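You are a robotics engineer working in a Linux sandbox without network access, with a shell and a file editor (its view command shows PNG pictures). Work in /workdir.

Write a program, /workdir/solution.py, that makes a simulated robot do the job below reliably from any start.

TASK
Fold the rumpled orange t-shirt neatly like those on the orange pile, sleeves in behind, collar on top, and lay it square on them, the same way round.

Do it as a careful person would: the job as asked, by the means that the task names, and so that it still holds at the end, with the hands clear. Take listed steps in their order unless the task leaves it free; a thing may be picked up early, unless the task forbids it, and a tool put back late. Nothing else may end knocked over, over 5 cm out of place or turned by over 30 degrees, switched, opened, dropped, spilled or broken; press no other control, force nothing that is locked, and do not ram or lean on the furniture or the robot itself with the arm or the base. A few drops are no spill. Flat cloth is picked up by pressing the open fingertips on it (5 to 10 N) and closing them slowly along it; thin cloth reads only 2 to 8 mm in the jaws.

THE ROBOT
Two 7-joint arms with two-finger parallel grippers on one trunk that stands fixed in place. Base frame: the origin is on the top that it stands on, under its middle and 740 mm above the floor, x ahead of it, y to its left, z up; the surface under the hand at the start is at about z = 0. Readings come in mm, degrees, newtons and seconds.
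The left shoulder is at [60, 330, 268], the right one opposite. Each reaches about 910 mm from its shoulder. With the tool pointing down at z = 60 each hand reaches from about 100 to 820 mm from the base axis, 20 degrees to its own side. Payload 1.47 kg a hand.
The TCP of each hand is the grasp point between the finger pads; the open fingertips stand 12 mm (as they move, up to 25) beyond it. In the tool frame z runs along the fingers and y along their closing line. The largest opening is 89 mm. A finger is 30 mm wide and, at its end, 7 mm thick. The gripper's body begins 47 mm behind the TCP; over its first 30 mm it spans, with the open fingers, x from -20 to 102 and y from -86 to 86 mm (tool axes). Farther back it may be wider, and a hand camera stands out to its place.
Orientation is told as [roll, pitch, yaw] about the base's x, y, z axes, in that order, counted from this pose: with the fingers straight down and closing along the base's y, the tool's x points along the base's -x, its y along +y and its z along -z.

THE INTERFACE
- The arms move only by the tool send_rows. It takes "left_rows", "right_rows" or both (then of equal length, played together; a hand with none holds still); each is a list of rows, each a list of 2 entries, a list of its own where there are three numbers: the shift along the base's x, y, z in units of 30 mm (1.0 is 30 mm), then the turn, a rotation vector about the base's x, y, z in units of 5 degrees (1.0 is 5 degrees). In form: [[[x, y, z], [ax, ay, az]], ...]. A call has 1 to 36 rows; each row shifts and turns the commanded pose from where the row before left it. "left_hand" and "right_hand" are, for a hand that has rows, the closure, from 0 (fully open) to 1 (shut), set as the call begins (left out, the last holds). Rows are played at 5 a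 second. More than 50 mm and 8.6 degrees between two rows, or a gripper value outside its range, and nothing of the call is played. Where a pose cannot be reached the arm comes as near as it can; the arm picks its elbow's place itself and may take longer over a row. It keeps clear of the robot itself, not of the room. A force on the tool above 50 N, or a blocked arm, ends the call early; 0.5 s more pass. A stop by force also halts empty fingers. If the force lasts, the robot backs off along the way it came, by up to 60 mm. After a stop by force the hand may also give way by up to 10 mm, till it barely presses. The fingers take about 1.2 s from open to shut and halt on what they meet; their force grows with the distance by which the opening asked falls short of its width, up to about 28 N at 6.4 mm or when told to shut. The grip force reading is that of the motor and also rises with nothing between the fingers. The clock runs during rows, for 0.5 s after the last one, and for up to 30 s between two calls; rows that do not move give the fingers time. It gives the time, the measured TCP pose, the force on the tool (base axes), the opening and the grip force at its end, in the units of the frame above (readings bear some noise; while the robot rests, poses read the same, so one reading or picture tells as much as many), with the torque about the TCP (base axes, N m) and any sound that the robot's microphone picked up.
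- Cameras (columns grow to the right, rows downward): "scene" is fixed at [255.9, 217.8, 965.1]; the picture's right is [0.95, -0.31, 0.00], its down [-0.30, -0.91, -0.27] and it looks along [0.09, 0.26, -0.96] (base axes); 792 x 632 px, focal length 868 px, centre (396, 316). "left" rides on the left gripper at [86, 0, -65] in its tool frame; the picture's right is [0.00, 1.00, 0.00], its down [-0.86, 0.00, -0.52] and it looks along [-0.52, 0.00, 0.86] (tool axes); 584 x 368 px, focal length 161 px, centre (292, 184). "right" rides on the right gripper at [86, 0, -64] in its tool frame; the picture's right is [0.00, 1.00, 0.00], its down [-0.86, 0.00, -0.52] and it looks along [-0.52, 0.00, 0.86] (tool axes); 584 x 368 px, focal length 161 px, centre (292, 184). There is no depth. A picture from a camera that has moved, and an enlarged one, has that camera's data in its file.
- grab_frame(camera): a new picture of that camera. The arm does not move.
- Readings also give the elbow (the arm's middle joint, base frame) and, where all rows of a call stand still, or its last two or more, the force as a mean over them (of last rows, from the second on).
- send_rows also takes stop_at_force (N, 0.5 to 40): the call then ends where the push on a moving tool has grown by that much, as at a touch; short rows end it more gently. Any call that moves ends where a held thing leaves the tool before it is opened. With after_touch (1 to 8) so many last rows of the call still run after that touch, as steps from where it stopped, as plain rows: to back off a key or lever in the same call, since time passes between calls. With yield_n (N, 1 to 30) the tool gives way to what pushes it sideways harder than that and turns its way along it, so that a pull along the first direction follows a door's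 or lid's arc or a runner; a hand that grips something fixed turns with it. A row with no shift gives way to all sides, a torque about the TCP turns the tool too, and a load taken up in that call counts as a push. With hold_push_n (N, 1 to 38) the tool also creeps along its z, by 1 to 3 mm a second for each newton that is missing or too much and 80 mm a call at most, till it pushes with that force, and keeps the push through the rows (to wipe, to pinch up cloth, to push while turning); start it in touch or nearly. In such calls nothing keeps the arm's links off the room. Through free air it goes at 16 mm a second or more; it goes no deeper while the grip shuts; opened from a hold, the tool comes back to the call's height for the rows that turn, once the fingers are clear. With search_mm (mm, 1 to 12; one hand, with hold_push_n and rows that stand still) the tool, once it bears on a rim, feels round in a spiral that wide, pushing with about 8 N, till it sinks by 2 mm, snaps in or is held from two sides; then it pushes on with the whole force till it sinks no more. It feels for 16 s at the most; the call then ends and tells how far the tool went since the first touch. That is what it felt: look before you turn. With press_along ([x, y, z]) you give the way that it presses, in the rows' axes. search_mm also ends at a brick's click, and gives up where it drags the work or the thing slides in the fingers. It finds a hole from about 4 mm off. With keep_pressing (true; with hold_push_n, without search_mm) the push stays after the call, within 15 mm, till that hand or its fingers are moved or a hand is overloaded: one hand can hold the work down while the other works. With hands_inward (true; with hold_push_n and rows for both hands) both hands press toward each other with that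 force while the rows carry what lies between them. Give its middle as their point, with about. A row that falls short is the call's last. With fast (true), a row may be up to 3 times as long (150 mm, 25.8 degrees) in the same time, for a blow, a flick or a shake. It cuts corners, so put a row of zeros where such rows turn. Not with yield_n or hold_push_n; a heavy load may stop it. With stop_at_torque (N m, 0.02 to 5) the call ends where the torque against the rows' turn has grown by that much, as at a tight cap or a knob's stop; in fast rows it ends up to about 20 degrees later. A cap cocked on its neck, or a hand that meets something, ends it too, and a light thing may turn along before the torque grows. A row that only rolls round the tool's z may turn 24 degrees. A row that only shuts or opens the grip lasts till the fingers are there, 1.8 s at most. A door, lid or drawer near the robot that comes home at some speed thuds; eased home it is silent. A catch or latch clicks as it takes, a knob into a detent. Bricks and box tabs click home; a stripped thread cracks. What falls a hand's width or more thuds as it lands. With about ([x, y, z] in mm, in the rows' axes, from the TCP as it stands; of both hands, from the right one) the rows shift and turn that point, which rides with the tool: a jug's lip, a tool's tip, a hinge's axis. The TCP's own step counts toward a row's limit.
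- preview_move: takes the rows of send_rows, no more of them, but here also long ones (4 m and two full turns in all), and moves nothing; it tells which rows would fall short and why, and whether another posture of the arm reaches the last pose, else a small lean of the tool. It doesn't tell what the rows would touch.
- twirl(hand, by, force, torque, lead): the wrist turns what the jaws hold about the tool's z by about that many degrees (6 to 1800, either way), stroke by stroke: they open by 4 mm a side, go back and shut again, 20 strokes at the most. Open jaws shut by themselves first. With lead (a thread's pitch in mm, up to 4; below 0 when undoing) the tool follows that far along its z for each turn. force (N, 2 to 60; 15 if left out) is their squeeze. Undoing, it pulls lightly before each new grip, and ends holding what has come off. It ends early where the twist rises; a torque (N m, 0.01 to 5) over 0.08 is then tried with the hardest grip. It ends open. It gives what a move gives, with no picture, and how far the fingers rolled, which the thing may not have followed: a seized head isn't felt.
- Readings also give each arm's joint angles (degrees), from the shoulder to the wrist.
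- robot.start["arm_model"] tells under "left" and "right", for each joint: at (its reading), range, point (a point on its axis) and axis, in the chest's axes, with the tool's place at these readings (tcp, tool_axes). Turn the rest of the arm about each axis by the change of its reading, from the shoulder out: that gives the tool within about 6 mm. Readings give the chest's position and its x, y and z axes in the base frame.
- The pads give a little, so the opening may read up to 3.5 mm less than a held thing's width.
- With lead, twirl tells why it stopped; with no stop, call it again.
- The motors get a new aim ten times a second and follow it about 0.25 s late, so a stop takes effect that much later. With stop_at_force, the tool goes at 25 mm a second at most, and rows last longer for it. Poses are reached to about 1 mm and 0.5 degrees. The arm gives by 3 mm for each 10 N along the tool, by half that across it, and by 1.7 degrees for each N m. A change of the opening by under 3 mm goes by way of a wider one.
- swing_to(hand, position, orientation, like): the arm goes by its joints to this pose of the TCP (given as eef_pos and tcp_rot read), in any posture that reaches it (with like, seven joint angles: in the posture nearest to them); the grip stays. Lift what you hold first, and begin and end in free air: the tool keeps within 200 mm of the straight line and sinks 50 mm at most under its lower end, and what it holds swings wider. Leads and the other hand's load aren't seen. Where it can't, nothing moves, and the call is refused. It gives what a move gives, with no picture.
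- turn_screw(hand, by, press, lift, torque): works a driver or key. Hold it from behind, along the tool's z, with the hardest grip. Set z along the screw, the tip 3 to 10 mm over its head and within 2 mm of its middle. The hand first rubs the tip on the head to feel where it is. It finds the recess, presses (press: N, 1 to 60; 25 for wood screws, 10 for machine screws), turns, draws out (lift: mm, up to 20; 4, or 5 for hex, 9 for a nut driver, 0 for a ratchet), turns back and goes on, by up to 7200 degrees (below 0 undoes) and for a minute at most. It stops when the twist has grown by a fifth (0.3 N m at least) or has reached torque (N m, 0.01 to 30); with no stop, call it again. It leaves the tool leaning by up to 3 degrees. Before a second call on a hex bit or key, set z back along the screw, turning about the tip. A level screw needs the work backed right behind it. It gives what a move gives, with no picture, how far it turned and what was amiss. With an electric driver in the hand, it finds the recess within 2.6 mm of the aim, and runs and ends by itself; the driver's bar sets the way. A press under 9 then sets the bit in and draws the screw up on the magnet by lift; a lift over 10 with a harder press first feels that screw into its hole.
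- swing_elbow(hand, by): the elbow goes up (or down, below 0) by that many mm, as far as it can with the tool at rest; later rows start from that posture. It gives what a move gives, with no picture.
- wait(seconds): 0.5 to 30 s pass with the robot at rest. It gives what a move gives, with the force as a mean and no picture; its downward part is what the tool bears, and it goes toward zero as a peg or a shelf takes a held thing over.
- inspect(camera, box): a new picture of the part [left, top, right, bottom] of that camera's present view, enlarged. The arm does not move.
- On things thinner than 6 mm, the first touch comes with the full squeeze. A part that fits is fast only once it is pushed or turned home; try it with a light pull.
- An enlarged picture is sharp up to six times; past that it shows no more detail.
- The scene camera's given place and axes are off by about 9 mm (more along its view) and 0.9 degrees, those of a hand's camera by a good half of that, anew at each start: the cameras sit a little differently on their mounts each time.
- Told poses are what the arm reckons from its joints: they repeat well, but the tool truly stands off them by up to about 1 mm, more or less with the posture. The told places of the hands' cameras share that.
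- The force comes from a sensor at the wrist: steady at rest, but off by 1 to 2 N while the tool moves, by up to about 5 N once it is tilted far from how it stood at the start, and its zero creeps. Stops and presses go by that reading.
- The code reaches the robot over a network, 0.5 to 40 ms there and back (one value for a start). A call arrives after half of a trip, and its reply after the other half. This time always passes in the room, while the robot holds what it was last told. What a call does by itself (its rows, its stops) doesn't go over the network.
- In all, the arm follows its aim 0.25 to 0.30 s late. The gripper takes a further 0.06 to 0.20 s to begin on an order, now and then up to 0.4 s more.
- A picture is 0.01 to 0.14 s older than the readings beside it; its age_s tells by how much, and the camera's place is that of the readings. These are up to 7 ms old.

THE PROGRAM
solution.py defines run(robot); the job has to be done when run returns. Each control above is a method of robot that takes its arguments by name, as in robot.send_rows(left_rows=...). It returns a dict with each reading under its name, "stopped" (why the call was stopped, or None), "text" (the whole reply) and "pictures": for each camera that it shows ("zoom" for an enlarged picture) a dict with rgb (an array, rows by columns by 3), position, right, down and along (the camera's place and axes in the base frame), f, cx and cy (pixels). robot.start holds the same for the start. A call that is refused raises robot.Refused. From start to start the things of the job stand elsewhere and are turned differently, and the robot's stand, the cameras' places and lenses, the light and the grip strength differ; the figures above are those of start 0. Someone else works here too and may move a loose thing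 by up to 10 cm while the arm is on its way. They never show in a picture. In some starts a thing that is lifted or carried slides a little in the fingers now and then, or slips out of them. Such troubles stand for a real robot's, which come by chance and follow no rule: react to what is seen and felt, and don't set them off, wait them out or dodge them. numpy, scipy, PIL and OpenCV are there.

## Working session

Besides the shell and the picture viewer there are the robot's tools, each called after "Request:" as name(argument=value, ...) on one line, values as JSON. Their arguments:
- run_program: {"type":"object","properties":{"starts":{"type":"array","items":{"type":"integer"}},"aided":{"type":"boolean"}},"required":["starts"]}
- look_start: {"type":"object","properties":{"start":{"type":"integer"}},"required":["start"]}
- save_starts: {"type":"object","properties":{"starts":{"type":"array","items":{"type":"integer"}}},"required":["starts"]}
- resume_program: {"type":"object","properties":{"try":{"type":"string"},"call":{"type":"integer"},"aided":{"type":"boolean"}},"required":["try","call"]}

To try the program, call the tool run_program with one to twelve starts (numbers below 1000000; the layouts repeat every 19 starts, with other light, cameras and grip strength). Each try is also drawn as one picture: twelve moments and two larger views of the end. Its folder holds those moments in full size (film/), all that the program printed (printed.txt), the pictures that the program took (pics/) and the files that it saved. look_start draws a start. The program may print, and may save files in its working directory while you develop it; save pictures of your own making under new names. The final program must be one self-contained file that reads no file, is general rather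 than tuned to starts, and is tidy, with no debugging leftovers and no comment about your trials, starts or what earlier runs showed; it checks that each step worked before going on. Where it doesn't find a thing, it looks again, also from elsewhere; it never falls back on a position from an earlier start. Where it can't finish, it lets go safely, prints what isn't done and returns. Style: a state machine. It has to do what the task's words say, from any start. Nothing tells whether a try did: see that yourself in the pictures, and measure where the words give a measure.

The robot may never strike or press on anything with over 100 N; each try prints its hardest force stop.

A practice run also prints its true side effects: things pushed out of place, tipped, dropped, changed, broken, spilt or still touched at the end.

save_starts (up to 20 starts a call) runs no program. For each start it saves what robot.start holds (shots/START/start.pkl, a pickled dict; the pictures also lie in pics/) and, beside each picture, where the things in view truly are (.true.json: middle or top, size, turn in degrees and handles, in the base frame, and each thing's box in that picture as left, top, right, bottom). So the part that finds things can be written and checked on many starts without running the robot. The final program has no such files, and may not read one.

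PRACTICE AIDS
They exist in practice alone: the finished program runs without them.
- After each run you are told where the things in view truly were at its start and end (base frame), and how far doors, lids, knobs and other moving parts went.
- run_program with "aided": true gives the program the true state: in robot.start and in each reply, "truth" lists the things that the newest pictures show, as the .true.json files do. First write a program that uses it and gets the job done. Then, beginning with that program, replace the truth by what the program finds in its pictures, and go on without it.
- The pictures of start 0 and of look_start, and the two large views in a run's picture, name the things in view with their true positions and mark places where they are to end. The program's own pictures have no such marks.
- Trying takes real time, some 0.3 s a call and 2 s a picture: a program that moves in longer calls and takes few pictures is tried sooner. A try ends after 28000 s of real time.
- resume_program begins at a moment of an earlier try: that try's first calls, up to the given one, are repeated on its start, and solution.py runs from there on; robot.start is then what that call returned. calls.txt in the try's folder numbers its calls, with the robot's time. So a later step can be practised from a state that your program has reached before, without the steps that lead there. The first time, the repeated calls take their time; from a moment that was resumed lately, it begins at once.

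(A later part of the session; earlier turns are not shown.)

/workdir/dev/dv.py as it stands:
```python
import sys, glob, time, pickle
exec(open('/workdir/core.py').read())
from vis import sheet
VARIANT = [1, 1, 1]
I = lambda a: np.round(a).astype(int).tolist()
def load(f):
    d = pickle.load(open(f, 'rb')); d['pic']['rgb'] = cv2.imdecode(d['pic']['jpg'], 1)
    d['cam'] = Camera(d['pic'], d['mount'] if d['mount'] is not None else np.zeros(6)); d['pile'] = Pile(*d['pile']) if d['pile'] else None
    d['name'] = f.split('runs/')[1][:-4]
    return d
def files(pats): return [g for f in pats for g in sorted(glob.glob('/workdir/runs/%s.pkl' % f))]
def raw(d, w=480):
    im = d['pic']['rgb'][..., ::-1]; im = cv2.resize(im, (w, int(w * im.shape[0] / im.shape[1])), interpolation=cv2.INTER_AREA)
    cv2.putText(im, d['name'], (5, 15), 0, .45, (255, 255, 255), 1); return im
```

```bash
cd /workdir && sed -n 1,420p src/c_job.py
```

```text
# ------------------------------------------------------------------- the job

OVERVIEW = Aim(vec(437, 499, 564), 15, 22)      # the left hand looks down on the folding place
ASIDE = {'left': Aim(vec(380, 690, 420), 45), 'right': Aim(vec(380, -330, 300), 0)}
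FOLDING_PLACE = [(x, y, 0) for x in (110, 640) for y in (170, 790)]
LANE = 405.                  # x along which the shirt is drawn out
NEAREST = 192.               # least x for the right fingertips before the left arm's foot
HANGING_ROLL = 22.           # the fingers point toward the robot while the shirt hangs there
RIGHT_REACH = 825.
BOARD_MARGINS = (45., 34.)   # the pile's board stands out so far at its ends and its sides
FINGER_SPREAD = 22.          # an open fingertip stands so far from the middle of a pinch
FINGER_ROOM = 22.            # and its own middle keeps so far from the board and other laundry
FOLD_LINE = vec((117, 41), (113, LENGTH - 18))      # where the shirt is pinched to fold a side
CREASE = FOLD_LINE - ((15, 4), (11, 0))             # and where that side then bends
HEM_INSET, CREASE_INSET = 20., 18.                  # the hem is laid, and the halves pinched, so far from the crease

# The way of the held crease over the pile, as distances to the left of its middle and heights over its top:
# first to lay the hanging side on the pile, then to lay the front back over it.
LAYING_UNDER = ((68, 375), (-52, 280), (-147, 205), (-107, 175), (-52, 135))
LAYING_OVER = ((-17, 140), (35, 90), (71, 30))
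USUAL_DROP = 352.            # how far the shirt hangs from the crease when it goes that way

MOST_TURNS, MOST_TUCKS, MOST_SETBACKS = 8, 2, 25
MOST_SECONDS = 1500.         # no new attempt is begun after this

Grip = namedtuple('Grip', 'top bottom top_mark bottom_mark')
Grip.__doc__ = 'Places on the table for the right and the left hand, and the points of the pattern that they take.'
Tuft = namedtuple('Tuft', 'along across length')
Tuft.__doc__ = 'A tip of cloth, in the axes of the pile, and how far it stands out from the side of the shirt.'


def around(centre, z, radius):
    return [at(corner, z) for corner in rectangle(centre, 0, 2 * radius, 2 * radius)]


def grasp(hand, point, heading, z=0.):
    """An aim at the point, as near to the heading (or its reverse) as the arm's reach allows."""
    straight = azimuth(hand, point)
    freedom = np.interp(span(hand, point), (240, 340, 700, 760, 820), (15, 90, 90, 40, 22))
    heading = np.clip(wrap(heading, straight + 10, 180), straight - freedom, straight + freedom)
    crowded = np.interp(span('left', point), (250, 320), (1, 0)) if hand == 'right' else 0
    if crowded:              # lean away from the left arm
        heading = np.clip(heading, straight - 20 + 35 * crowded, straight + 30)
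    return Aim(at(point, z), heading, 30 * crowded)


def below_top_edge(across):
    return vec(across, 18 + np.interp(across, *np.transpose([NECK, SHOULDER_SEAM, SLEEVE_TIP])))


def hanging_place(end, axis):
    """Where the right hand starts from to lay the shirt down square to the axis and finish at the end."""
    forward = unit(axis - 90)
    return end - forward * (end[0] - NEAREST) / forward[0]


def straight_edge(points, along):
    """A robust line through the points: where it is at each place along the given bearing, and its bearing."""
    s, t = (points @ turning(along)).T
    slope, offset = least_squares(lambda p: p[0] * (s - s.mean()) + p[1] - t, (0, np.median(t)),
                                  loss='soft_l1', f_scale=1.5).x
    return turning(along) @ vec(s.mean(), offset), along + math.degrees(math.atan(slope))


class Strip:
    """A shirt that lies face down with its far side folded over, in axes along that crease."""

    def __init__(self, shirt, guess):
        s, t = ((shirt.outline - shirt.centre) @ turning(guess)).T
        far = t < t.min() + 70
        far &= (s > s[far].min() + 50) & (s < s[far].max() - 35)
        if far.sum() < 100:
            raise Setback('there is no long crease to be seen')
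        self.origin, self.angle = straight_edge(shirt.outline[far], guess)
        self.outline = self.local(shirt.outline)
        self.waviness = float(np.percentile(abs(self.outline[far, 1]), 90))
        collar = OUTLINE[(abs(OUTLINE[:, 0]) < 85) & (OUTLINE[:, 1] < 40)]
        middle = self.table(vec(min(self.ends(across)[0] for across in range(20, 190, 5)), CREASE[0, 0]))
        move, self.collar_miss = shirt.snap(middle + collar[:, ::-1] @ turning(self.angle).T, middle)
        top, self.collar = self.local(move(middle))
        self.origin = self.table(vec(top, 0))
        self.outline = self.local(shirt.outline)

    def local(self, points):
        """Distances from the collar toward the hem, and from the crease toward the robot."""
        return (points - self.origin) @ turning(self.angle)

    def table(self, points):
        return self.origin + points @ turning(self.angle).T

    def ends(self, across):
        """Where the cloth begins and ends at that distance from the crease."""
        along = self.outline[abs(self.outline[:, 1] - across) < 3, 0]
        if len(along) < 2:
            raise Setback('the shirt is narrower than it should be')
        return float(along.min()), float(along.max())

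    def width(self, first, last):
        """The width between these distances from the collar."""
        along, across = self.outline.T
        near = across[(along > first) & (along < last) & (across > 100)]
        return float(np.median(near)) if len(near) else 0.


class Job:
    """The state machine: each state does one step and gives the state that follows."""

    def __init__(self, robot):
        self.arms = Arms(robot)
        self.catalogue = fold_catalogue()
        self.pile = self.shirt = self.clearance = self.grip = self.axis = self.trailing = None
        self.table_edge, self.clutter = None, np.zeros(MAP_SHAPE, bool)
        self.drop = self.apart = self.offset = self.tuft = None
        self.turns = self.tucks = self.setbacks = 0
        self.placed = self.on_pile = False

    def run(self):
        state = self.survey
        while state:
            try:
                state = state()
            except (Setback, self.arms.robot.Refused) as trouble:
                print(f'{state.__name__}: {trouble}')
                self.setbacks += 1
                state = self.recover
            except Hopeless as trouble:
                return self.give_up(trouble)
        return print('The shirt lies folded on the pile.')

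    def give_up(self, reason):
        try:
            self.let_go()
            self.withdraw()
        except (Setback, self.arms.robot.Refused) as trouble:
            print(f'The hands could not be withdrawn: {trouble}')
        print(f'Not done: the shirt does not lie neatly folded on the pile ({reason}).')

    def time_left(self):
        return MOST_SECONDS - self.arms.readings['clock']

    # ---- looking

    def over_pile(self, hand, turn, height, ahead=0.):
        """An aim, turned from the arm's direction, that puts the hand's camera above the pile or ahead of it."""
        heading = azimuth(hand, self.pile.centre) + turn
        axes = tool_axes(heading, 14, 0)
        camera = at(self.pile.centre + ahead * unit(heading), self.pile.top + height)
        return Aim(camera - axes @ vec(86, 0, -65) + tip_offset(axes), heading, 14)

    def pile_view(self, hand, z, radius=190):
        return View(self.arms.picture(hand, around(self.pile.centre, z, radius)), z)

    def withdraw(self):
        """Both hands go up to where they look from, clear of everything, and the arms unwind."""
        arms = self.arms
        aims = {'left': OVERVIEW, 'right': self.over_pile('right', 70, 380, 20) if self.pile else ASIDE['right']}

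        def go():
            arms.move(pace=48, rest=1, openings=dict.fromkeys(HANDS, FULL_OPENING), **{h: [aims[h]] for h in HANDS})
        if any(arms.tip(hand)[2] < 60 for hand in HANDS):
            arms.move(**{hand: arms.shifted(hand, 70 * UP) for hand in HANDS})
        try:
            go()
        except Setback:
            arms.swing('right', ASIDE['right'])
            arms.swing('left', OVERVIEW)
            go()
        for hand in filter(arms.wound_up, HANDS):
            arms.swing(hand, aims[hand])

    def sight_print(self, hand):
        """The camera and the middle of the pile's print, if all of it is in view."""
        view = self.pile_view(hand, self.pile.top)
        pile, score = match_print(self.pile, view, 110, 15)
        whole = sample(morph(view.cloth & view.seen, cv2.MORPH_ERODE, 15), print_of(pile)).all()
        return [(view.camera, print_middle(view, pile))] if score > .75 and whole else []

    def circle_pile(self, hand):
        """Sightings of the print from opposite sides, near and far, straight and aslant."""
        sightings = []
        for turn, height, ahead in ((90, 280, 0), (90, 400, 140), (-90, 400, -30), (-90, 280, 90)):
            self.arms.move(pace=48, rest=1, **{hand: [self.over_pile(hand, turn, height, ahead)]})
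            sightings += self.sight_print(hand)
        return sightings

    def survey(self):
        """Find the pile, set both hand cameras true on its print, and map what is in the way."""
        arms = self.arms
        arms.move(pace=48, left=[OVERVIEW], openings={'left': FULL_OPENING})
        for place in ((430, 30, 330), (400, -120, 430), (330, 100, 430)):
            arms.move(right=[Aim(vec(*place), azimuth('right', place) + 120, 10)],
                      openings={'right': FULL_OPENING})
            self.pile = find_pile(View(arms.picture('right'), 40))
            if self.pile:
                break
        else:
            raise Hopeless('no pile of folded shirts is to be seen')
        sightings = {'right': self.circle_pile('right')}
        arms.move(pace=48, right=[ASIDE['right']])
        sightings['left'] = self.sight_print('left')
        arms.move(pace=48, left=[Aim(vec(520, 280, 400), 20)])
        sightings['left'] += self.circle_pile('left')
        if min(map(len, sightings.values())) < 3:
            raise Setback('the print on the pile was not seen from all sides')
        heights = []
        for hand in HANDS:
            arms.mount[hand], height = calibrate(sightings[hand])
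            heights.append(height)
        arms.move(pace=48, left=[Aim(vec(520, 280, 400), -40), OVERVIEW])
        self.withdraw()
        pile = find_pile(self.pile_view('right', float(np.mean(heights)), 280))
        if not pile:
            raise Setback('the pile could not be measured')
        self.pile = pile
        view = View(arms.picture('left'), 0)
        table = view.table[int(300 - MAP_ORIGIN[1]):int(700 - MAP_ORIGIN[1])]
        self.table_edge = float(np.flatnonzero(table.mean(0) > .2).max(initial=0) + MAP_ORIGIN[0])
        self.map_clutter(view)
        return self.assess

    def map_clutter(self, view):
        """Note how far each place is from the board and other things; what the shirt hides stays as it was."""
        self.clutter = view.clutter() | self.clutter & ~view.table
        self.clutter[:, int(self.table_edge - 15 - MAP_ORIGIN[0]):] = False
        board = draw([footprint(self.pile, *BOARD_MARGINS)])
        others = self.clutter & ~morph(board, cv2.MORPH_DILATE, 31)
        self.clearance = -depth_in(board | morph(others, cv2.MORPH_DILATE, 15))

    def room(self, spots, heading):
        """How far the open fingertips keep from the board and other things in a pinch at each spot."""
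        return np.min([sample(self.clearance, spots + side * FINGER_SPREAD * unit(heading + 90))
                       for side in (-1, 0, 1)], axis=0)

    def follow_pile(self, hand):
        """Note where the pile is now; tells whether its print was seen."""
        pile, score = match_print(self.pile, self.pile_view(hand, self.pile.top, 240), 120, 30)
        if score > .8 and (dist(pile.centre, self.pile.centre) > 6 or abs(pile.angle - self.pile.angle) > 3):
            self.pile = pile
        return score > .8

    def find_shirt(self, camera):
        view = View(camera, 3)
        shadow = pile_shadow(self.pile, view, 14)
        found = outlines(morph(view.cloth & ~shadow, cv2.MORPH_OPEN, 7), 2500)
        if not found:
            return None, view
        hidden = shadow | ~view.seen
        hidden[:, int(self.table_edge + 6 - MAP_ORIGIN[0]):] = True
        return Shirt(view, found[0], hidden), view

    def look(self):
        """Clear the view and find the shirt: at the folding place, else anywhere on the table."""
        self.withdraw()
        self.follow_pile('right')
        for hand, part in (('left', FOLDING_PLACE), ('left', None), ('right', None)):
            shirt, view = self.find_shirt(self.arms.picture(hand, part))
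            if shirt and (part is None or sample(morph(view.seen, cv2.MORPH_ERODE, 7), shirt.outline).mean() > .93):
                if hand == 'left':
                    self.map_clutter(view)
                self.shirt = shirt
                return shirt
        return None

    # ---- spreading the shirt

    def roomy(self, spot, direction, most):
        """The spot, or the first place a little way on, where the fingers have cloth under them and room."""
        spots = spot + np.arange(0, most + 1, 4.)[:, None] * unit(direction)
        free = (self.room(spots, direction) >= FINGER_ROOM) & (sample(self.shirt.depth, spots) > 4)
        return spots[free][0] if free.any() else None

    def cleared(self, grip):
        """The grip, its ends moved toward each other until the fingers have room there."""
        heading = bearing(grip.bottom - grip.top)
        top, bottom = self.roomy(grip.top, heading, 28), self.roomy(grip.bottom, heading + 180, 76)
        if top is None or bottom is None:
            return None
        return Grip(top, bottom, grip.top_mark + (0, dist(top, grip.top)),
                    grip.bottom_mark - (0, dist(bottom, grip.bottom)))

    def hem_corner(self, side):
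        """A place just inside that side's hem corner and the bearing out of the corner, if it lies free."""
        shirt, pose = self.shirt, self.shirt.pose
        corner = HEM_CORNER * (side, 1)
        if pose.covered(corner):
            return None
        outward = bearing(pose.place(corner) - pose.place(corner - vec(side * 60, 80)))
        point = shirt.within(shirt.corner(pose.place(corner), unit(outward)) - 22 * unit(outward), 11)
        return (point, outward) if point[0] < self.table_edge - 6 and span('left', point) > 170 else None

    def side_grip(self, side, across):
        """A point of the top edge that far from the middle, and that side's hem corner, if both lie free."""
        shirt, corner = self.shirt, self.hem_corner(side)
        mark = below_top_edge(across) * (side, 1)
        if corner is None or shirt.pose.covered(mark):
            return None
        to_table, miss = shirt.local(below_top_edge(across - 60) * (side, 1), 130)
        top = shirt.within(to_table(mark), 14)
        if miss > (6 if across < 240 else 10) or span('right', top) > RIGHT_REACH or span('left', top) < 150:
            return None
        if top[0] > self.table_edge - 6 or not -65 < bearing(corner[0] - top) < 150:
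            return None
        return self.cleared(Grip(top, corner[0], below_top_edge(across), HEM_CORNER - (13, 18)))

    def fold_line(self, side):
        """The two ends of the line on which that side of a flat shirt is folded."""
        shirt, mirror = self.shirt, vec(side, 1)
        near_collar, collar_miss = shirt.local(vec(side * 30, 10), 125)
        near_hem, hem_miss = shirt.local(HEM_CORNER * mirror, 130)
        if collar_miss > 3.5 or hem_miss > 3.5 or abs(wrap(shirt.pose.angle)) > 30:
            return None
        shoulder, hem = near_collar(FOLD_LINE[0] * mirror), near_hem(FOLD_LINE[1] * mirror)
        return self.cleared(Grip(shoulder, hem, *CREASE)) if dist(shoulder, hem) > dist(*FOLD_LINE) - 28 else None

    def loose_end(self, shirt, inset):
        """A grasp on the tip that hung lowest when the shirt was last laid down, else on its most outlying one."""
        points = shirt.outline[shirt.outline[:, 0] < self.table_edge - 5]
        offsets = points - shirt.centre
        scores = np.hypot(*offsets.T) if self.trailing is None else offsets @ self.trailing
        scores -= 8 * np.maximum(0, FINGER_ROOM + FINGER_SPREAD - sample(self.clearance, points))
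        scores -= 3 * np.maximum(0, 190 - np.hypot(*(points - SHOULDER['left'][:2]).T))
        tip = points[np.argmax(scores)]
        outward = bearing(tip - points_of(shirt.mask & draw([rectangle(tip, 0, 140, 140)])).mean(0))
        return shirt.within(tip - inset * unit(outward), .6 * inset), outward

    def assess(self):
        """Look at the shirt and choose the step that brings it nearest to lying flat, face up."""
        if self.time_left() < 0:
            raise Hopeless('it could not be spread out and folded in time')
        shirt = self.look()
        if shirt is None:
            return self.take_from_pile
        if shirt.area > 75000:
            shirt.recognise(self.catalogue)
        last_held = self.grip.top_mark[0] - 10 if isinstance(self.grip, Grip) else math.inf
        self.grip = None
        if shirt.fit > .86:
            near, far = sorted((1, -1), key=lambda side: shirt.pose.place(vec(side * 150, 150))[0])
            self.turns += 1
            line = self.fold_line(near) if shirt.fit > .92 and shirt.area > 132000 else None
            if line and len(shirt.ink) > 1000 and self.turns <= MOST_TURNS + 2:
                self.grip = line
                return self.fold_far_side
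            if shirt.area > 96000 and self.turns <= (MOST_TURNS if shirt.area > 140000 else MOST_TURNS / 2):
                grips = (self.side_grip(side, across) for across in (142, 175, 210, 245) for side in (near, far)
                         if side == near or across < last_held)
                self.grip = next(filter(None, grips), line)
                if self.grip:
                    return self.turn_over
            corners = [(self.roomy(point, outward + 180, 48), outward)
                       for point, outward in filter(None, map(self.hem_corner, (near, far)))]
            corners = [corner for corner in corners if corner[0] is not None]
            if corners:
                self.grip = grasp('left', *max(corners, key=lambda corner: corner[0] @ (-1, .3)))
        self.grip = self.grip or grasp('left', *self.loose_end(shirt, 14))
        return self.shake_out

    def take_from_pile(self):
        """The shirt is on the pile, or lost."""
        if not self.placed and self.follow_pile('right'):
            raise Hopeless('the shirt is nowhere to be seen')
        pile = self.pile
        self.grip = grasp('left', pile.centre + turning(pile.angle) @ vec(30, 40), pile.angle, pile.top + 15)
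        self.on_pile = True
        self.arms.move(right=[ASIDE['right']])
        return self.shake_out

    def draw_out(self):
        """Hang the shirt from the left hand and lay it out long, its lowest tip toward the right hand."""
        arms = self.arms
        start = max(240., footprint(self.pile)[:, 1].max() + 50)
        tip = arms.tip('left')
        way = [vec(tip[0], tip[1], max(tip[2], 130)), vec(LANE, max(start, (tip[1] + start) / 2), max(tip[2], 450)),
               vec(LANE, start, 610)]
        arms.move(rest=2, left=[Aim(point, azimuth('left', point)) for point in way])
        way = [vec(LANE, start, 590), vec(LANE + 35, start + 470, 158)]
        arms.move(pace=36, left=[Aim(point, azimuth('left', point)) for point in way])
        self.trailing = vec(0, -1)

    def shake_out(self):
        """Lift the shirt by one end; if it comes out long, the right hand takes the other."""
        arms = self.arms
        folded, self.on_pile, self.turns = self.on_pile, False, 0
        if dist(self.grip.tip[:2], arms.tip('right')[:2]) < 300:
            arms.move(right=[ASIDE['right']])
        arms.pinch(38 if folded else 30, left=self.grip)
        self.draw_out()
        arms.move(right=[Aim(vec(400, 120, 300), 55, 25)], openings={'right': FULL_OPENING})
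        shirt, _ = self.find_shirt(arms.picture('right', [(x, y, 0) for x in (250, 630) for y in (200, 650)]))
        if shirt is None:
            raise Setback('the hanging end was not seen')
        point, outward = self.loose_end(shirt, 20)
        if span('right', point) < RIGHT_REACH and not folded:
            self.grip = grasp('right', point, outward)
            return self.spread
        arms.move(left=arms.shifted('left', vec(0, 10, 50 - arms.tip('left')[2])), right=[ASIDE['right']])
        arms.release(vec(0, 1), ['left'], 40)
        arms.move(left=[Aim(at(point, 200), azimuth('left', point))])
        self.grip = grasp('left', *self.loose_end(shirt, 14))
        return self.shake_out

    def hang(self, middle, axis, apart, most):
        """Raise the shirt between the hands and draw it taut; gives the width to hold it at."""
        arms = self.arms
        ways = {}
        for hand, side in (('left', 1), ('right', -1)):
            aim, goal = arms.aim(hand), middle + at(side * apart / 2 * unit(axis), 0)
            ways[hand] = [Aim(at(aim.tip + .25 * (goal - aim.tip), max(aim.tip[2], 140)), (aim.heading + 80) / 2),
                          Aim(goal, 80, 0, HANGING_ROLL)]
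        arms.move(pace=38, **ways)
        return arms.stretch(most - apart, 11)

    def lay(self, end, axis, width, hanging):
        """Lower the hanging shirt away from the robot, so that its lowest tip trails and the rest does not slide."""
        along, forward = unit(axis), unit(axis - 90)
        travel = (end[0] - NEAREST) / forward[0]
        steps = [(travel, hanging, HANGING_ROLL), (min(travel, 366), 355, HANGING_ROLL), (40, 45, 0), (0, 12, 0)]
        right = [Aim(at(end - back * forward, z), 75, 0, roll) for back, z, roll in steps]
```

```bash
cd /workdir && sed -n 420,640p src/c_job.py
```

```text
        right = [Aim(at(end - back * forward, z), 75, 0, roll) for back, z, roll in steps]
        self.arms.move(pace=34, right=right,
                       left=[Aim(aim.tip + at(width * along, 0), axis - 10, 0, aim.roll) for aim in right])
        self.arms.release(forward)
        self.trailing = -forward

    def spread(self):
        """Stretch the shirt between its two ends and lay it down."""
        arms = self.arms
        arms.pinch(right=self.grip)
        apart = dist(arms.tip('left'), arms.tip('right')) - 10
        axis, far = 95, self.table_edge - 22
        end = vec(far, max(130, max(y - .6 * (far - x) + 50 for x, y in footprint(self.pile))))
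        width = self.hang(at(hanging_place(end, axis) + 250 * unit(axis), 430), axis, apart, 620)
        self.lay(end, axis, width, 390)
        return self.assess

    def free_place(self, grip, next_marks, margin):
        """Where the right hand is to lay the shirt down, and its axis, so that the marks can be pinched next."""
        to_line = turning(bearing(grip.bottom_mark - grip.top_mark) - 90)
        outline, marks = ((points - grip.top_mark) @ to_line * (.92, 1) - (0, 6)
                          for points in (OUTLINE[OUTLINE[:, 0] < grip.top_mark[0]], next_marks))
        options = []
        weights = np.where(next_marks[:, 1] > LENGTH / 2, .15, 1)
        for axis in range(82, 101):
            for y in range(230, 312, 4):
                end = vec(self.table_edge - margin + min(0, axis - 86) * 7.5, y)
                lying = sample(self.clearance, end + outline @ turning(axis - 90).T)
                pinched = self.room(end + marks @ turning(axis - 90).T, axis)
                cost = (weights @ np.maximum(0, FINGER_ROOM + 12 - pinched) ** 2 + .05 * max(0, 10 - lying.min()) ** 2
                        + (axis - 92) ** 2 + y / 10)
                options.append((cost, axis, end))
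        return min(options, key=lambda option: option[0])[1:]

    def turn_by(self, grip, next_marks, margin):
        """Take shoulder and hem, let the shirt hang from them, and lay it down away from the robot."""
        arms = self.arms
        heading, length = bearing(grip.bottom - grip.top), dist(grip.top_mark, grip.bottom_mark)
        apart = min(dist(grip.top, grip.bottom), length) - 15
        arms.pinch(right=grasp('right', grip.top, heading), left=grasp('left', grip.bottom, heading))
        self.axis, end = self.free_place(grip, next_marks, margin)
        hanging = min(415, grip.top_mark[0] + 285)
        middle = hanging_place(end, self.axis) + length / 2 * unit(self.axis)
        width = self.hang(at(middle, hanging + 40), self.axis, apart, length + 70)
        self.lay(end, self.axis, width, hanging)

    def turn_over(self):
        self.turn_by(self.grip, FOLD_LINE * (-1, 1), 14)
        return self.assess

    # ---- folding it

    def fold_far_side(self):
        """Turned over along its fold line, the shirt lands face down with that side on its back."""
        self.turn_by(self.grip, CREASE - (10, 0), 42)
        return self.fold_in_half

    def look_at_strip(self):
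        shirt = self.look()
        if shirt is None or len(shirt.ink) > 400:
            raise Setback('the shirt does not lie face down')
        strip = Strip(shirt, self.axis)
        self.axis = strip.angle
        if strip.waviness > 9 or strip.collar_miss > 4.5:
            raise Setback('the shirt does not lie straight')
        return strip

    def fold_in_half(self):
        """Carry the hem end of the crease over to the shoulder."""
        arms, strip = self.arms, self.look_at_strip()
        shoulder, hem = strip.ends(16)
        middles = [strip.width(first, first + 70) - HALF_WIDTH for first in (260, 330, 400)]
        if not 455 < hem < 520 or max(abs(middle - strip.collar) for middle in middles) > 24:
            raise Setback('the crease does not run along the shirt')
        if not 86 < strip.collar < 126:
            raise Setback('the collar would not be in the middle')
        start, end = strip.table(vec((hem - 14, 16), (shoulder + 22, HEM_INSET)))
        heading = strip.angle - 90
        arms.pinch(46, left=Aim(at(start, 0), heading))
        arms.move(pace=26, left=[Aim(at(start + share * (end - start), z), heading, 0, 30 * share)
                                 for share, z in ((.03, 40), (.3, 150), (.6, 150), (.9, 65), (1, 22))])
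        arms.release(-unit(strip.angle), ['left'])
        return self.lift_by_crease

    def carry(self, pace, *stations, rest=0):
        """Take the held crease through the stations (middle, axis, lean of the left hand, lean of the right)."""
        ways = {'left': [], 'right': []}
        for middle, axis, left, right in stations:
            half = at(self.apart / 2 * unit(axis), 0)
            ways['left'].append(Aim(middle + half, axis, *left))
            ways['right'].append(Aim(middle - half, axis, *right))
        self.arms.move(pace, rest, **ways)

    def lift_by_crease(self):
        """Pinch both halves at the ends of the crease and let the shirt hang from it."""
        arms, strip = self.arms, self.look_at_strip()
        shoulder, fold = strip.ends(14)
        if not 220 < fold < 275:
            raise Setback('the shirt is not folded in half')
        self.drop = strip.width(120, 190)
        first, last = max(shoulder, 22) + 20, fold - 20
        self.apart, self.offset = last - first + 8, (first + last - fold) / 2 - 1
        top, bottom = strip.table(vec((first, CREASE_INSET), (last, CREASE_INSET)))
        arms.pinch(46, 8, right=grasp('right', top, strip.angle, 4)._replace(roll=10),
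                   left=Aim(at(bottom, 4), strip.angle, 0, 10))
        middle, back = (top + bottom) / 2, unit(strip.angle + 90)
        self.carry(32, (at(middle + 20 * back, 100), 85, (0, 0), (10, 0)),
                   (at(middle + 90 * back - (0, 40), self.pile.top + 380), 80, (-5, -10), (10, 0)))
        return self.lay_on_pile

    def station(self, across, height, along=0.):
        """The crease over the pile and along it; the hands lean so that the arms keep clear of each other."""
        pile = self.pile
        place = pile.centre + turning(pile.angle) @ vec(self.offset + along, across)
        return at(place, pile.top + height), pile.angle, (-10, across / 16 - 32), (3, 3 + across / 7.5)

    def lay_on_pile(self):
        """Lay the near side on the pile, and the front back over it so that the print is on top."""
        arms = self.arms
        shift = np.clip(1.1 * (USUAL_DROP - self.drop), -27, 14)
        first = self.station(LAYING_UNDER[0][0] + shift, 400)
        self.carry(32, (vec(420, first[0][1] + 50, first[0][2]), 55, (-10, -30), (8, 8)), first, rest=2)
        self.placed, self.tucks = True, 0
        *way, last = ([self.station(across + shift, height, -2) for across, height in LAYING_UNDER]
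                      + [self.station(across, height, 3) for across, height in LAYING_OVER])
        self.carry(20, *way, (last[0], last[1] + 2, *last[2:]))
        arms.open(HANDS, 24)
        away = unit(self.pile.angle + 90)
        arms.move(pace=20, **{hand: arms.shifted(hand, at(34 * away, 3), at(40 * away, 80)) for hand in HANDS})
        arms.move(left=[Aim(vec(400, 330, 330), 30)])
        return self.check

    def check(self):
        """The new print must lie over the old one, and nothing may stick out."""
        self.withdraw()
        faults = self.faults(self.arms.picture('right', around(self.pile.centre, self.pile.top, 240)))
        if not faults and self.tuft.length > 11 and self.tucks < MOST_TUCKS:
            return self.tuck_in
        if not faults and self.tuft.length < 15:
            return None
        faults = ' and '.join(faults) or 'something sticks out'
        if self.time_left() < 250:
            raise Hopeless(faults)
        print(f'check: {faults}')
        return self.take_from_pile

    def faults(self, camera):
        """What is amiss with the shirt on the pile; also notes what sticks out farthest at its sides."""
        pile = self.pile
        top, score = match_print(pile, View(camera, pile.top + 22), 60, 15)
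        if score < .7:
            return ['the print does not show smooth on top']
        outline = max(outlines(View(camera, pile.top + 20).cloth, 0), key=lambda found: draw([found]).sum())
        along, across = ((outline - pile.centre) @ turning(pile.angle)).T
        sides = [side * across[(side * across > 0) & (abs(along) < 85)] for side in (-1, 1)]
        body = [np.percentile(side, 20) for side in sides]
        beyond = abs(across) - np.where(across < 0, *body)
        worst = np.argmax(beyond)
        self.tuft = Tuft(along[worst], across[worst], beyond[worst])
        shift = (top.centre - pile.centre) @ turning(pile.angle) - (0, (body[1] - body[0]) / 2)
        print('   score %.2f shift' % score, np.round(shift), 'turn %.1f' % (top.angle - pile.angle), 'body', np.round(body), 'reach', np.round([-across.min(), across.max()]), 'ends', np.round([-along.min(), along.max()]), 'tuft', np.round(self.tuft))
        return [fault for fault, found in (
            ('it lies off the pile', max(body) > 120 or abs(along).max() > 141 or not -28 < shift[0] < 12),
            ('it has the wrong size', not 192 < sum(body) < 226 or np.ptp(along) > 268 or self.tuft.length > 36),
            ('it lies askew', abs(top.angle - pile.angle) > 7 or abs(shift[1]) > 17)) if found]

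    def tuck_in(self):
        """Push what sticks out back in with the side of the fingers, just above the old pile."""
        pile, (along, across, length) = self.pile, self.tuft
        self.tucks += 1

        def aim(outward, height):
            place = pile.centre + turning(pile.angle) @ vec(along, across + np.sign(across) * outward)
            return Aim(at(place, pile.top + height), pile.angle)
        self.arms.move(right=[aim(30, 90), aim(30, 3)], openings={'right': 8})
        self.arms.move(pace=10, right=[aim(14 - 5 * self.tucks - length, 4), aim(25, 6), aim(25, 80)])
        return self.check

    # ---- when something went wrong

    def put_down(self):
        """Whatever is still held goes back onto the folding place."""
        arms = self.arms
        holding = [hand for hand in HANDS if arms.holds(hand)]
        keep = holding[0] if holding and max(arms.tip(hand)[2] for hand in holding) > 45 else None
        free = [hand for hand in HANDS if hand != keep]
        arms.open(free, 45)
        arms.move(**{hand: arms.shifted(hand, max(0, 130 - arms.tip(hand)[2]) * UP) for hand in free})
        if keep is None:
            return
        arms.move(**{free[0]: [ASIDE[free[0]]]})
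        if keep == 'left':
            self.draw_out()
            arms.move(left=arms.shifted('left', vec(0, 10, 50 - arms.tip('left')[2])))
        else:
            arms.move(right=[Aim(point, 65) for point in (vec(330, 200, 520), vec(300, 370, 480), vec(460, 340, 70))])
        arms.release(vec(0, 1), [keep], 40)

    def let_go(self):
        try:
            self.put_down()
        except Setback:
            self.arms.open(HANDS, FULL_OPENING)

    def recover(self):
        if self.setbacks > MOST_SETBACKS:
            raise Hopeless('too many steps went wrong')
        self.turns += 1
        self.let_go()
        return self.assess if self.table_edge else self.survey


def run(robot):
    Job(robot).run()
```

```bash
cd /workdir/dev && cat t5.py | head -50; cat wrap.py | head -90
```

```text
from mock import *
for f in files(sys.argv[1:]):
    d = load(f); m, job = mock_job(int(d['name'].split('start')[1].split('/')[0]) % 19); job.pile = d['pile']; job.table_edge = d['edge']; job.cam = d['cam']; job.trailing = vec(-1, 0)
    job.grip = Grip(0, 0, vec(142, 53), 0)
    n = job.assess(); print(d['name'], n.__name__, I(np.array(job.grip)) if isinstance(job.grip, Grip) else I(job.grip.tip))


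# ======================================================= development wrapper
import os, pickle, time, builtins, traceback
_log = open('log.txt', 'a', buffering=1)
def print(*a): builtins.print(*a, file=_log)
START = int(os.getcwd().rsplit('start', 1)[1].split('_')[0])
I = lambda a: np.round(a).astype(int).tolist()
class Spy:
    def __init__(s, robot):
        s.r, s.start, s.Refused, s.k, s.t0, s.job, s.state = robot, robot.start, robot.Refused, CALL0, time.time(), None, ''
    def send_rows(s, **kw):
        rep = s.r.send_rows(**kw); s.k += 1
        line = '#%d %.0fr %.1fs' % (s.k, time.time() - s.t0, rep['clock'])
        for h in HANDS:
            if h + '_rows' in kw:
                line += ' | %s %s F%s w%.1f ex%d' % (h[0].upper(), I(rep[h + '_eef_pos']), rep[h + '_contact_force'], rep[h + '_gripper_width'], rep[h + '_elbow'][0])
        print(line, ' '.join(k for k in kw if k in ('hold_push_n', 'stop_at_force')))
        for t in rep['text'].split('\n'):
            if ': [' not in t and not any(k in t for k in ('clock', 'gripper_width', 'finger_force', 'truth', 'so far', 'as much as was asked')): print('     !', t[:200])
        s.tell(rep)
        return rep
    def swing_elbow(s, **kw):
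        b = s.job.arms.readings[kw['hand'] + '_elbow']; rep = s.r.swing_elbow(**kw); s.k += 1
        print('#%d %.0fr %.1fs swing %s' % (s.k, time.time() - s.t0, rep['clock'], kw['hand']), I(b), I(rep[kw['hand'] + '_elbow']), rep['stopped'] or '')
        return rep
    def swing_to(s, **kw):
        h = kw['hand']; b = s.job.arms.readings[h + '_joint angles']; rep = s.r.swing_to(**kw); s.k += 1
        print('#%d %.0fr %.1fs swing_to %s' % (s.k, time.time() - s.t0, rep['clock'], h), I(b), I(rep[h + '_joint angles']), I(rep[h + '_eef_pos']), rep['stopped'] or '')
        return rep
    def tell(s, rep):
        for t in rep.get('truth') or []:
            if t['name'] == 'orange t-shirt' and VERBOSE: print('     truth', I(t['own_corners']), 'neck', I(t['neck']), t['lies_open'], 'top', t['top_z'])
    def keep(s, rep, cam, key):
        s.k += 1
        pic = dict(rep['pictures'][key]); pic['jpg'] = cv2.imencode('.jpg', pic.pop('rgb'), [1, 96])[1]
        j = s.job
        name = '%03d_%s_%s' % (s.k, s.state, cam)
        print('#%d picture %s' % (s.k, name))
        pickle.dump({'pic': pic, 'truth': rep.get('truth'), 'mount': j.arms.mount.get(cam), 'pile': tuple(j.pile) if j.pile else None, 'edge': j.table_edge, 'axis': j.axis}, open(name + '.pkl', 'wb'))
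        return rep
    def grab_frame(s, camera): return s.keep(s.r.grab_frame(camera=camera), camera, camera)
    def inspect(s, camera, box): return s.keep(s.r.inspect(camera=camera, box=box), camera, 'zoom')
def save_job(job, name):
    d = {k: v for k, v in job.__dict__.items() if k not in ('arms', 'catalogue', 'shirt', 'clearance', 'pile') and not callable(v)}
    d['pile'] = tuple(job.pile) if job.pile else None
    d['grip'] = d['tuft'] = None
    pickle.dump((d, job.arms.mount, job.arms.first, job.arms.robot.start['arm_model']), open(name, 'wb'))
def traced(name):
    f = getattr(Job, name)
    def g(self):
        spy = self.arms.robot; spy.state = name
        print('== %s (after call %d)' % (name, spy.k))
        if name in ('turn_over', 'fold_far_side'): print('   grip', I(np.array(self.grip)), round(bearing(self.grip[1] - self.grip[0])))
        if name in ('shake_out', 'spread'): print('   grip', I(self.grip.tip), round(self.grip.heading))
        if name in ('assess', 'fold_in_half', 'check'): print('#  joints', I(self.arms.readings['left_joint angles']), I(self.arms.readings['right_joint angles']))
        if STOP_AT(name, self): print('stopping'); return None
        try:
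            return f(self)
        finally:
            if name == 'survey': print('   pile', np.round(self.pile.centre, 1), np.round(self.pile[1:5], 1), 'edge', self.table_edge, {h: np.round(m, 2).tolist() for h, m in self.arms.mount.items()})
            if name == 'assess' and self.shirt: print('   area', self.shirt.area, 'ink', len(self.shirt.ink), 'fit %.3f' % self.shirt.fit, self.shirt.pose and np.round(self.shirt.pose.values, 2).tolist())
            save_job(self, 'job.pk')
    g.__name__ = name
    setattr(Job, name, g)
for _n in ('survey', 'assess', 'take_from_pile', 'shake_out', 'spread', 'turn_over', 'fold_far_side', 'fold_in_half', 'fold_corner', 'lift_by_crease', 'lay_on_pile', 'tuck_in', 'check', 'recover'):
    if hasattr(Job, _n): traced(_n)
_strip = Strip.__init__
def _s(self, shirt, guess):
    _strip(self, shirt, guess)
    print('   strip angle %.1f wav %.1f collar %.1f miss %.1f' % (self.angle, self.waviness, self.collar, self.collar_miss), 'ends', I(self.ends(15)), 'widths', [round(self.width(f, f + 70)) for f in range(50, 420, 70)])
Strip.__init__ = _s
CALL0, VERBOSE, RESUME = 0, False, None
VARIANT = [START & 1, START >> 1 & 1, START >> 2 & 1]
STOP_AT = lambda name, job: False
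def run(robot):
    try:
        spy = Spy(robot)
        if RESUME:
            d, mount, first, model = pickle.load(open('/workdir/runs/%s/job.pk' % RESUME[0], 'rb'))
            spy.start = {**robot.start, 'arm_model': model, 'pictures': {h: first[h][0] for h in HANDS}}
        job = spy.job = Job(spy)
        if RESUME:
            job.__dict__.update(d); job.pile = Pile(*d['pile']); job.arms.mount, job.arms.first = mount, first
            job.turns = 0
            job.__dict__.update(RESUME[2] if len(RESUME) > 2 else {})
            job.survey = getattr(job, RESUME[1])
        job.run()
    except Exception:
        print(traceback.format_exc()); raise
```

```bash
cd /workdir/dev && cat mock.py; timeout 280 python t5.py '045_start57*/*assess_left' 2>&1 | tail -20
```

```text
from dv import *
import json
class Mock:
    class Refused(Exception): pass
    def __init__(s, k):
        s.start = pickle.load(open('/workdir/shots/%d/start.pkl' % k, 'rb'))
        s.L = {h: Linkage(s.start['arm_model'][h], s.start['chest position'], 90) for h in HANDS}
        s.q = {h: np.array(s.start[h + '_joint angles']) for h in HANDS}
        s.p = {h: vec(*s.start[h + '_eef_pos']) for h in HANDS}
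        s.R = {h: Rotation.from_euler('xyz', s.start[h + '_tcp_rot'], degrees=True) for h in HANDS}
        s.w = dict.fromkeys(HANDS, 89.); s.t = 0; s.verbose = True; s.worst = {}
    def note(s, k, v): s.worst[k] = min(s.worst.get(k, 1e9), round(float(v)))
    def reply(s, stop=None):
        r = {'stopped': stop, 'clock': s.t}
        for h in HANDS:
            r.update({h + '_eef_pos': s.p[h].tolist(), h + '_tcp_rot': s.R[h].as_euler('xyz', degrees=True).tolist(), h + '_gripper_width': s.w[h], h + '_joint angles': s.q[h].tolist()})
        return r
    def links(s, h):
        P = s.L[h].posed(s.q[h])[1]; R = s.R[h].as_matrix() * (-1, 1, -1); p = s.p[h]
        seg = [(SHOULDER[h] - (0, 0, 268), P[1], 50), (P[1], P[3], 50), (P[3], P[5], 42), (P[5], p - 247 * R[:, 2], 42), (p - 247 * R[:, 2], p - 90 * R[:, 2], 45), (p + R @ vec(86, 0, -65), p + R @ vec(70, 0, -90), 22), (p, p - 60 * R[:, 2], 22)]
        return np.vstack([np.c_[np.linspace(a, b, 12), [r] * 12] for a, b, r in seg])
    def send_rows(s, **kw):
        hs = [h for h in HANDS if h + '_rows' in kw]; n = len(kw[hs[0] + '_rows']); assert 1 <= n <= 36
        if 'stop_at_force' in kw: n = min(n, 4)
        for i in range(n):
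            for h in hs:
                row = kw[h + '_rows'][i]; assert np.linalg.norm(row[0]) * 30 <= 50 and np.linalg.norm(row[1]) * 5 <= 8.6
                for _ in range(2):
                    half = np.array(row) / 2; s.q[h] = s.q[h] + s.L[h].step(s.q[h] + s.L[h].step(s.q[h], half) / 2, half)
                s.p[h] = s.p[h] + np.array(row[0]) * 30; s.R[h] = Rotation.from_rotvec(np.array(row[1]) * 5, degrees=True) * s.R[h]
                P = s.L[h].posed(s.q[h])[1]
                s.note(h[0] + 'ex', P[3][0]); s.note(h[0] + 'reach', 648 - dist(P[1], P[5])); s.note(h[0] + 'j7', 175 - abs(s.q[h][6])); s.note(h[0] + 'j6', 178 - s.q[h][5])
            a, b = s.links('left'), s.links('right')
            s.note('gap', (np.linalg.norm(a[:, None, :3] - b[None, :, :3], axis=2) - a[:, None, 3] - b[None, :, 3]).min())
            s.note('post', min((np.hypot(*c[12:, :2].T) - c[12:, 3] - 45).min() for c in (a, b)))
        for h in hs:
            if h + '_hand' in kw: s.w[h] = max(6, 89 * (1 - kw[h + '_hand']))
        s.t += n / 5 + .5
        if s.verbose: print('   %5.1f' % s.t, n, *['%s %s e%s w%s' % (h[0], I(s.p[h]), I(s.L[h].posed(s.q[h])[1][3]), I(s.L[h].posed(s.q[h])[1][5])) for h in hs])
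        return s.reply()
    def swing_elbow(s, hand, by):
        L = s.L[hand]; s.note('swings', s.worst.get('swings', 0) - 1)
        for _ in range(60):
            axes, P = L.posed(s.q[hand]); J = np.vstack([np.cross(axes, P[7] - P[:7]).T / 1000, axes.T]); nul = np.linalg.svd(J)[2][-1]
            z = [L.posed(s.q[hand] + d * nul)[1][3][2] for d in (-1.5, 0, 1.5)]
            if np.argmax(z) == 1: break
            s.q[hand] = s.q[hand] + 1.5 * (np.argmax(z) - 1) * nul
        s.t += 1.2
        return s.reply()
def true_pile(k):
    tr = json.load(open(glob.glob('/workdir/shots/%d/pics/*right.true.json' % k)[0]))['things']
    T = max((t for t in tr if t['name'].startswith('folded')), key=lambda t: t['centre'][2])
    return Pile(vec(*T["centre"][:2]), T['yaw'] - 91, 221, 196, 50, np.zeros((1, 2)))
def mock_job(k, verbose=False):
    m = Mock(k); m.verbose = verbose; job = Job(m); job.table_edge = 600; job.pile = true_pile(k); job.follow_pile = lambda hand: True
    job.arms.picture = lambda hand, points=None: job.cam
    return m, job
def old(f): return Camera(pickle.load(open(glob.glob('/workdir/runs/%s.pkl' % f)[0], 'rb'))['pic'])
if __name__ == '__main__':
    for k in map(int, sys.argv[1:]):
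        m, job = mock_job(k, len(sys.argv) == 2); print('layout', k, I(job.pile.centre), job.pile.angle)
        for pic, state in (('009_start2/005_diag', 'assess'), ('007_start1/008_laid2', None), ('017_start2/017_flat', None if 0 else 'assess'), ('017_start2/017_flat', None), ('018_start2/012_flat', 'fold_near_side'), ('020_start2/012_flapB', 'lay_on_pile')):
            job.cam = old(pic); st = getattr(job, state) if state else nxt
            if state in ('fold_near_side', 'lay_on_pile'):
                job.look_at_strip = lambda: (lambda sh: (sh, Strip(sh, 97)))(job.look())
            m.worst = {}
            try:
                nxt = st()
                if nxt.__name__ == 'spread': print('  ', st.__name__, m.worst); m.worst = {}; st = nxt; nxt = st()
            except Setback as e: print('   SETBACK', e); job.put_down()
            print('  ', st.__name__, '->', nxt.__name__, m.worst, '%.0fs' % m.t, job.axis)
045_start57/033_assess_left shake_out [287, 465, 0]
045_start57/053_assess_left shake_out [292, 494, 0]
045_start57/073_assess_left turn_over [[278, 299], [516, 607], [142, 53], [164, 468]]
045_start57/084_assess_left fold_far_side [[376, 234], [387, 653], [102, 37], [102, 468]]
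045_start57/095_assess_left turn_over [[351, 249], [267, 644], [142, 53], [164, 460]]
045_start57/106_assess_left fold_far_side [[373, 230], [327, 650], [102, 37], [102, 464]]
045_start57/192_assess_left shake_out [533, 579, 0]
045_start57/200_assess_left shake_out [531, 579, 0]
045_start57/217_assess_left shake_out [333, 442, 0]
045_start57/243_assess_left shake_out [366, 298, 0]
045_start57/270_assess_left turn_over [[268, 364], [574, 119], [142, 53], [164, 468]]
045_start57/281_assess_left turn_over [[290, 245], [275, 627], [210, 94], [164, 468]]
```

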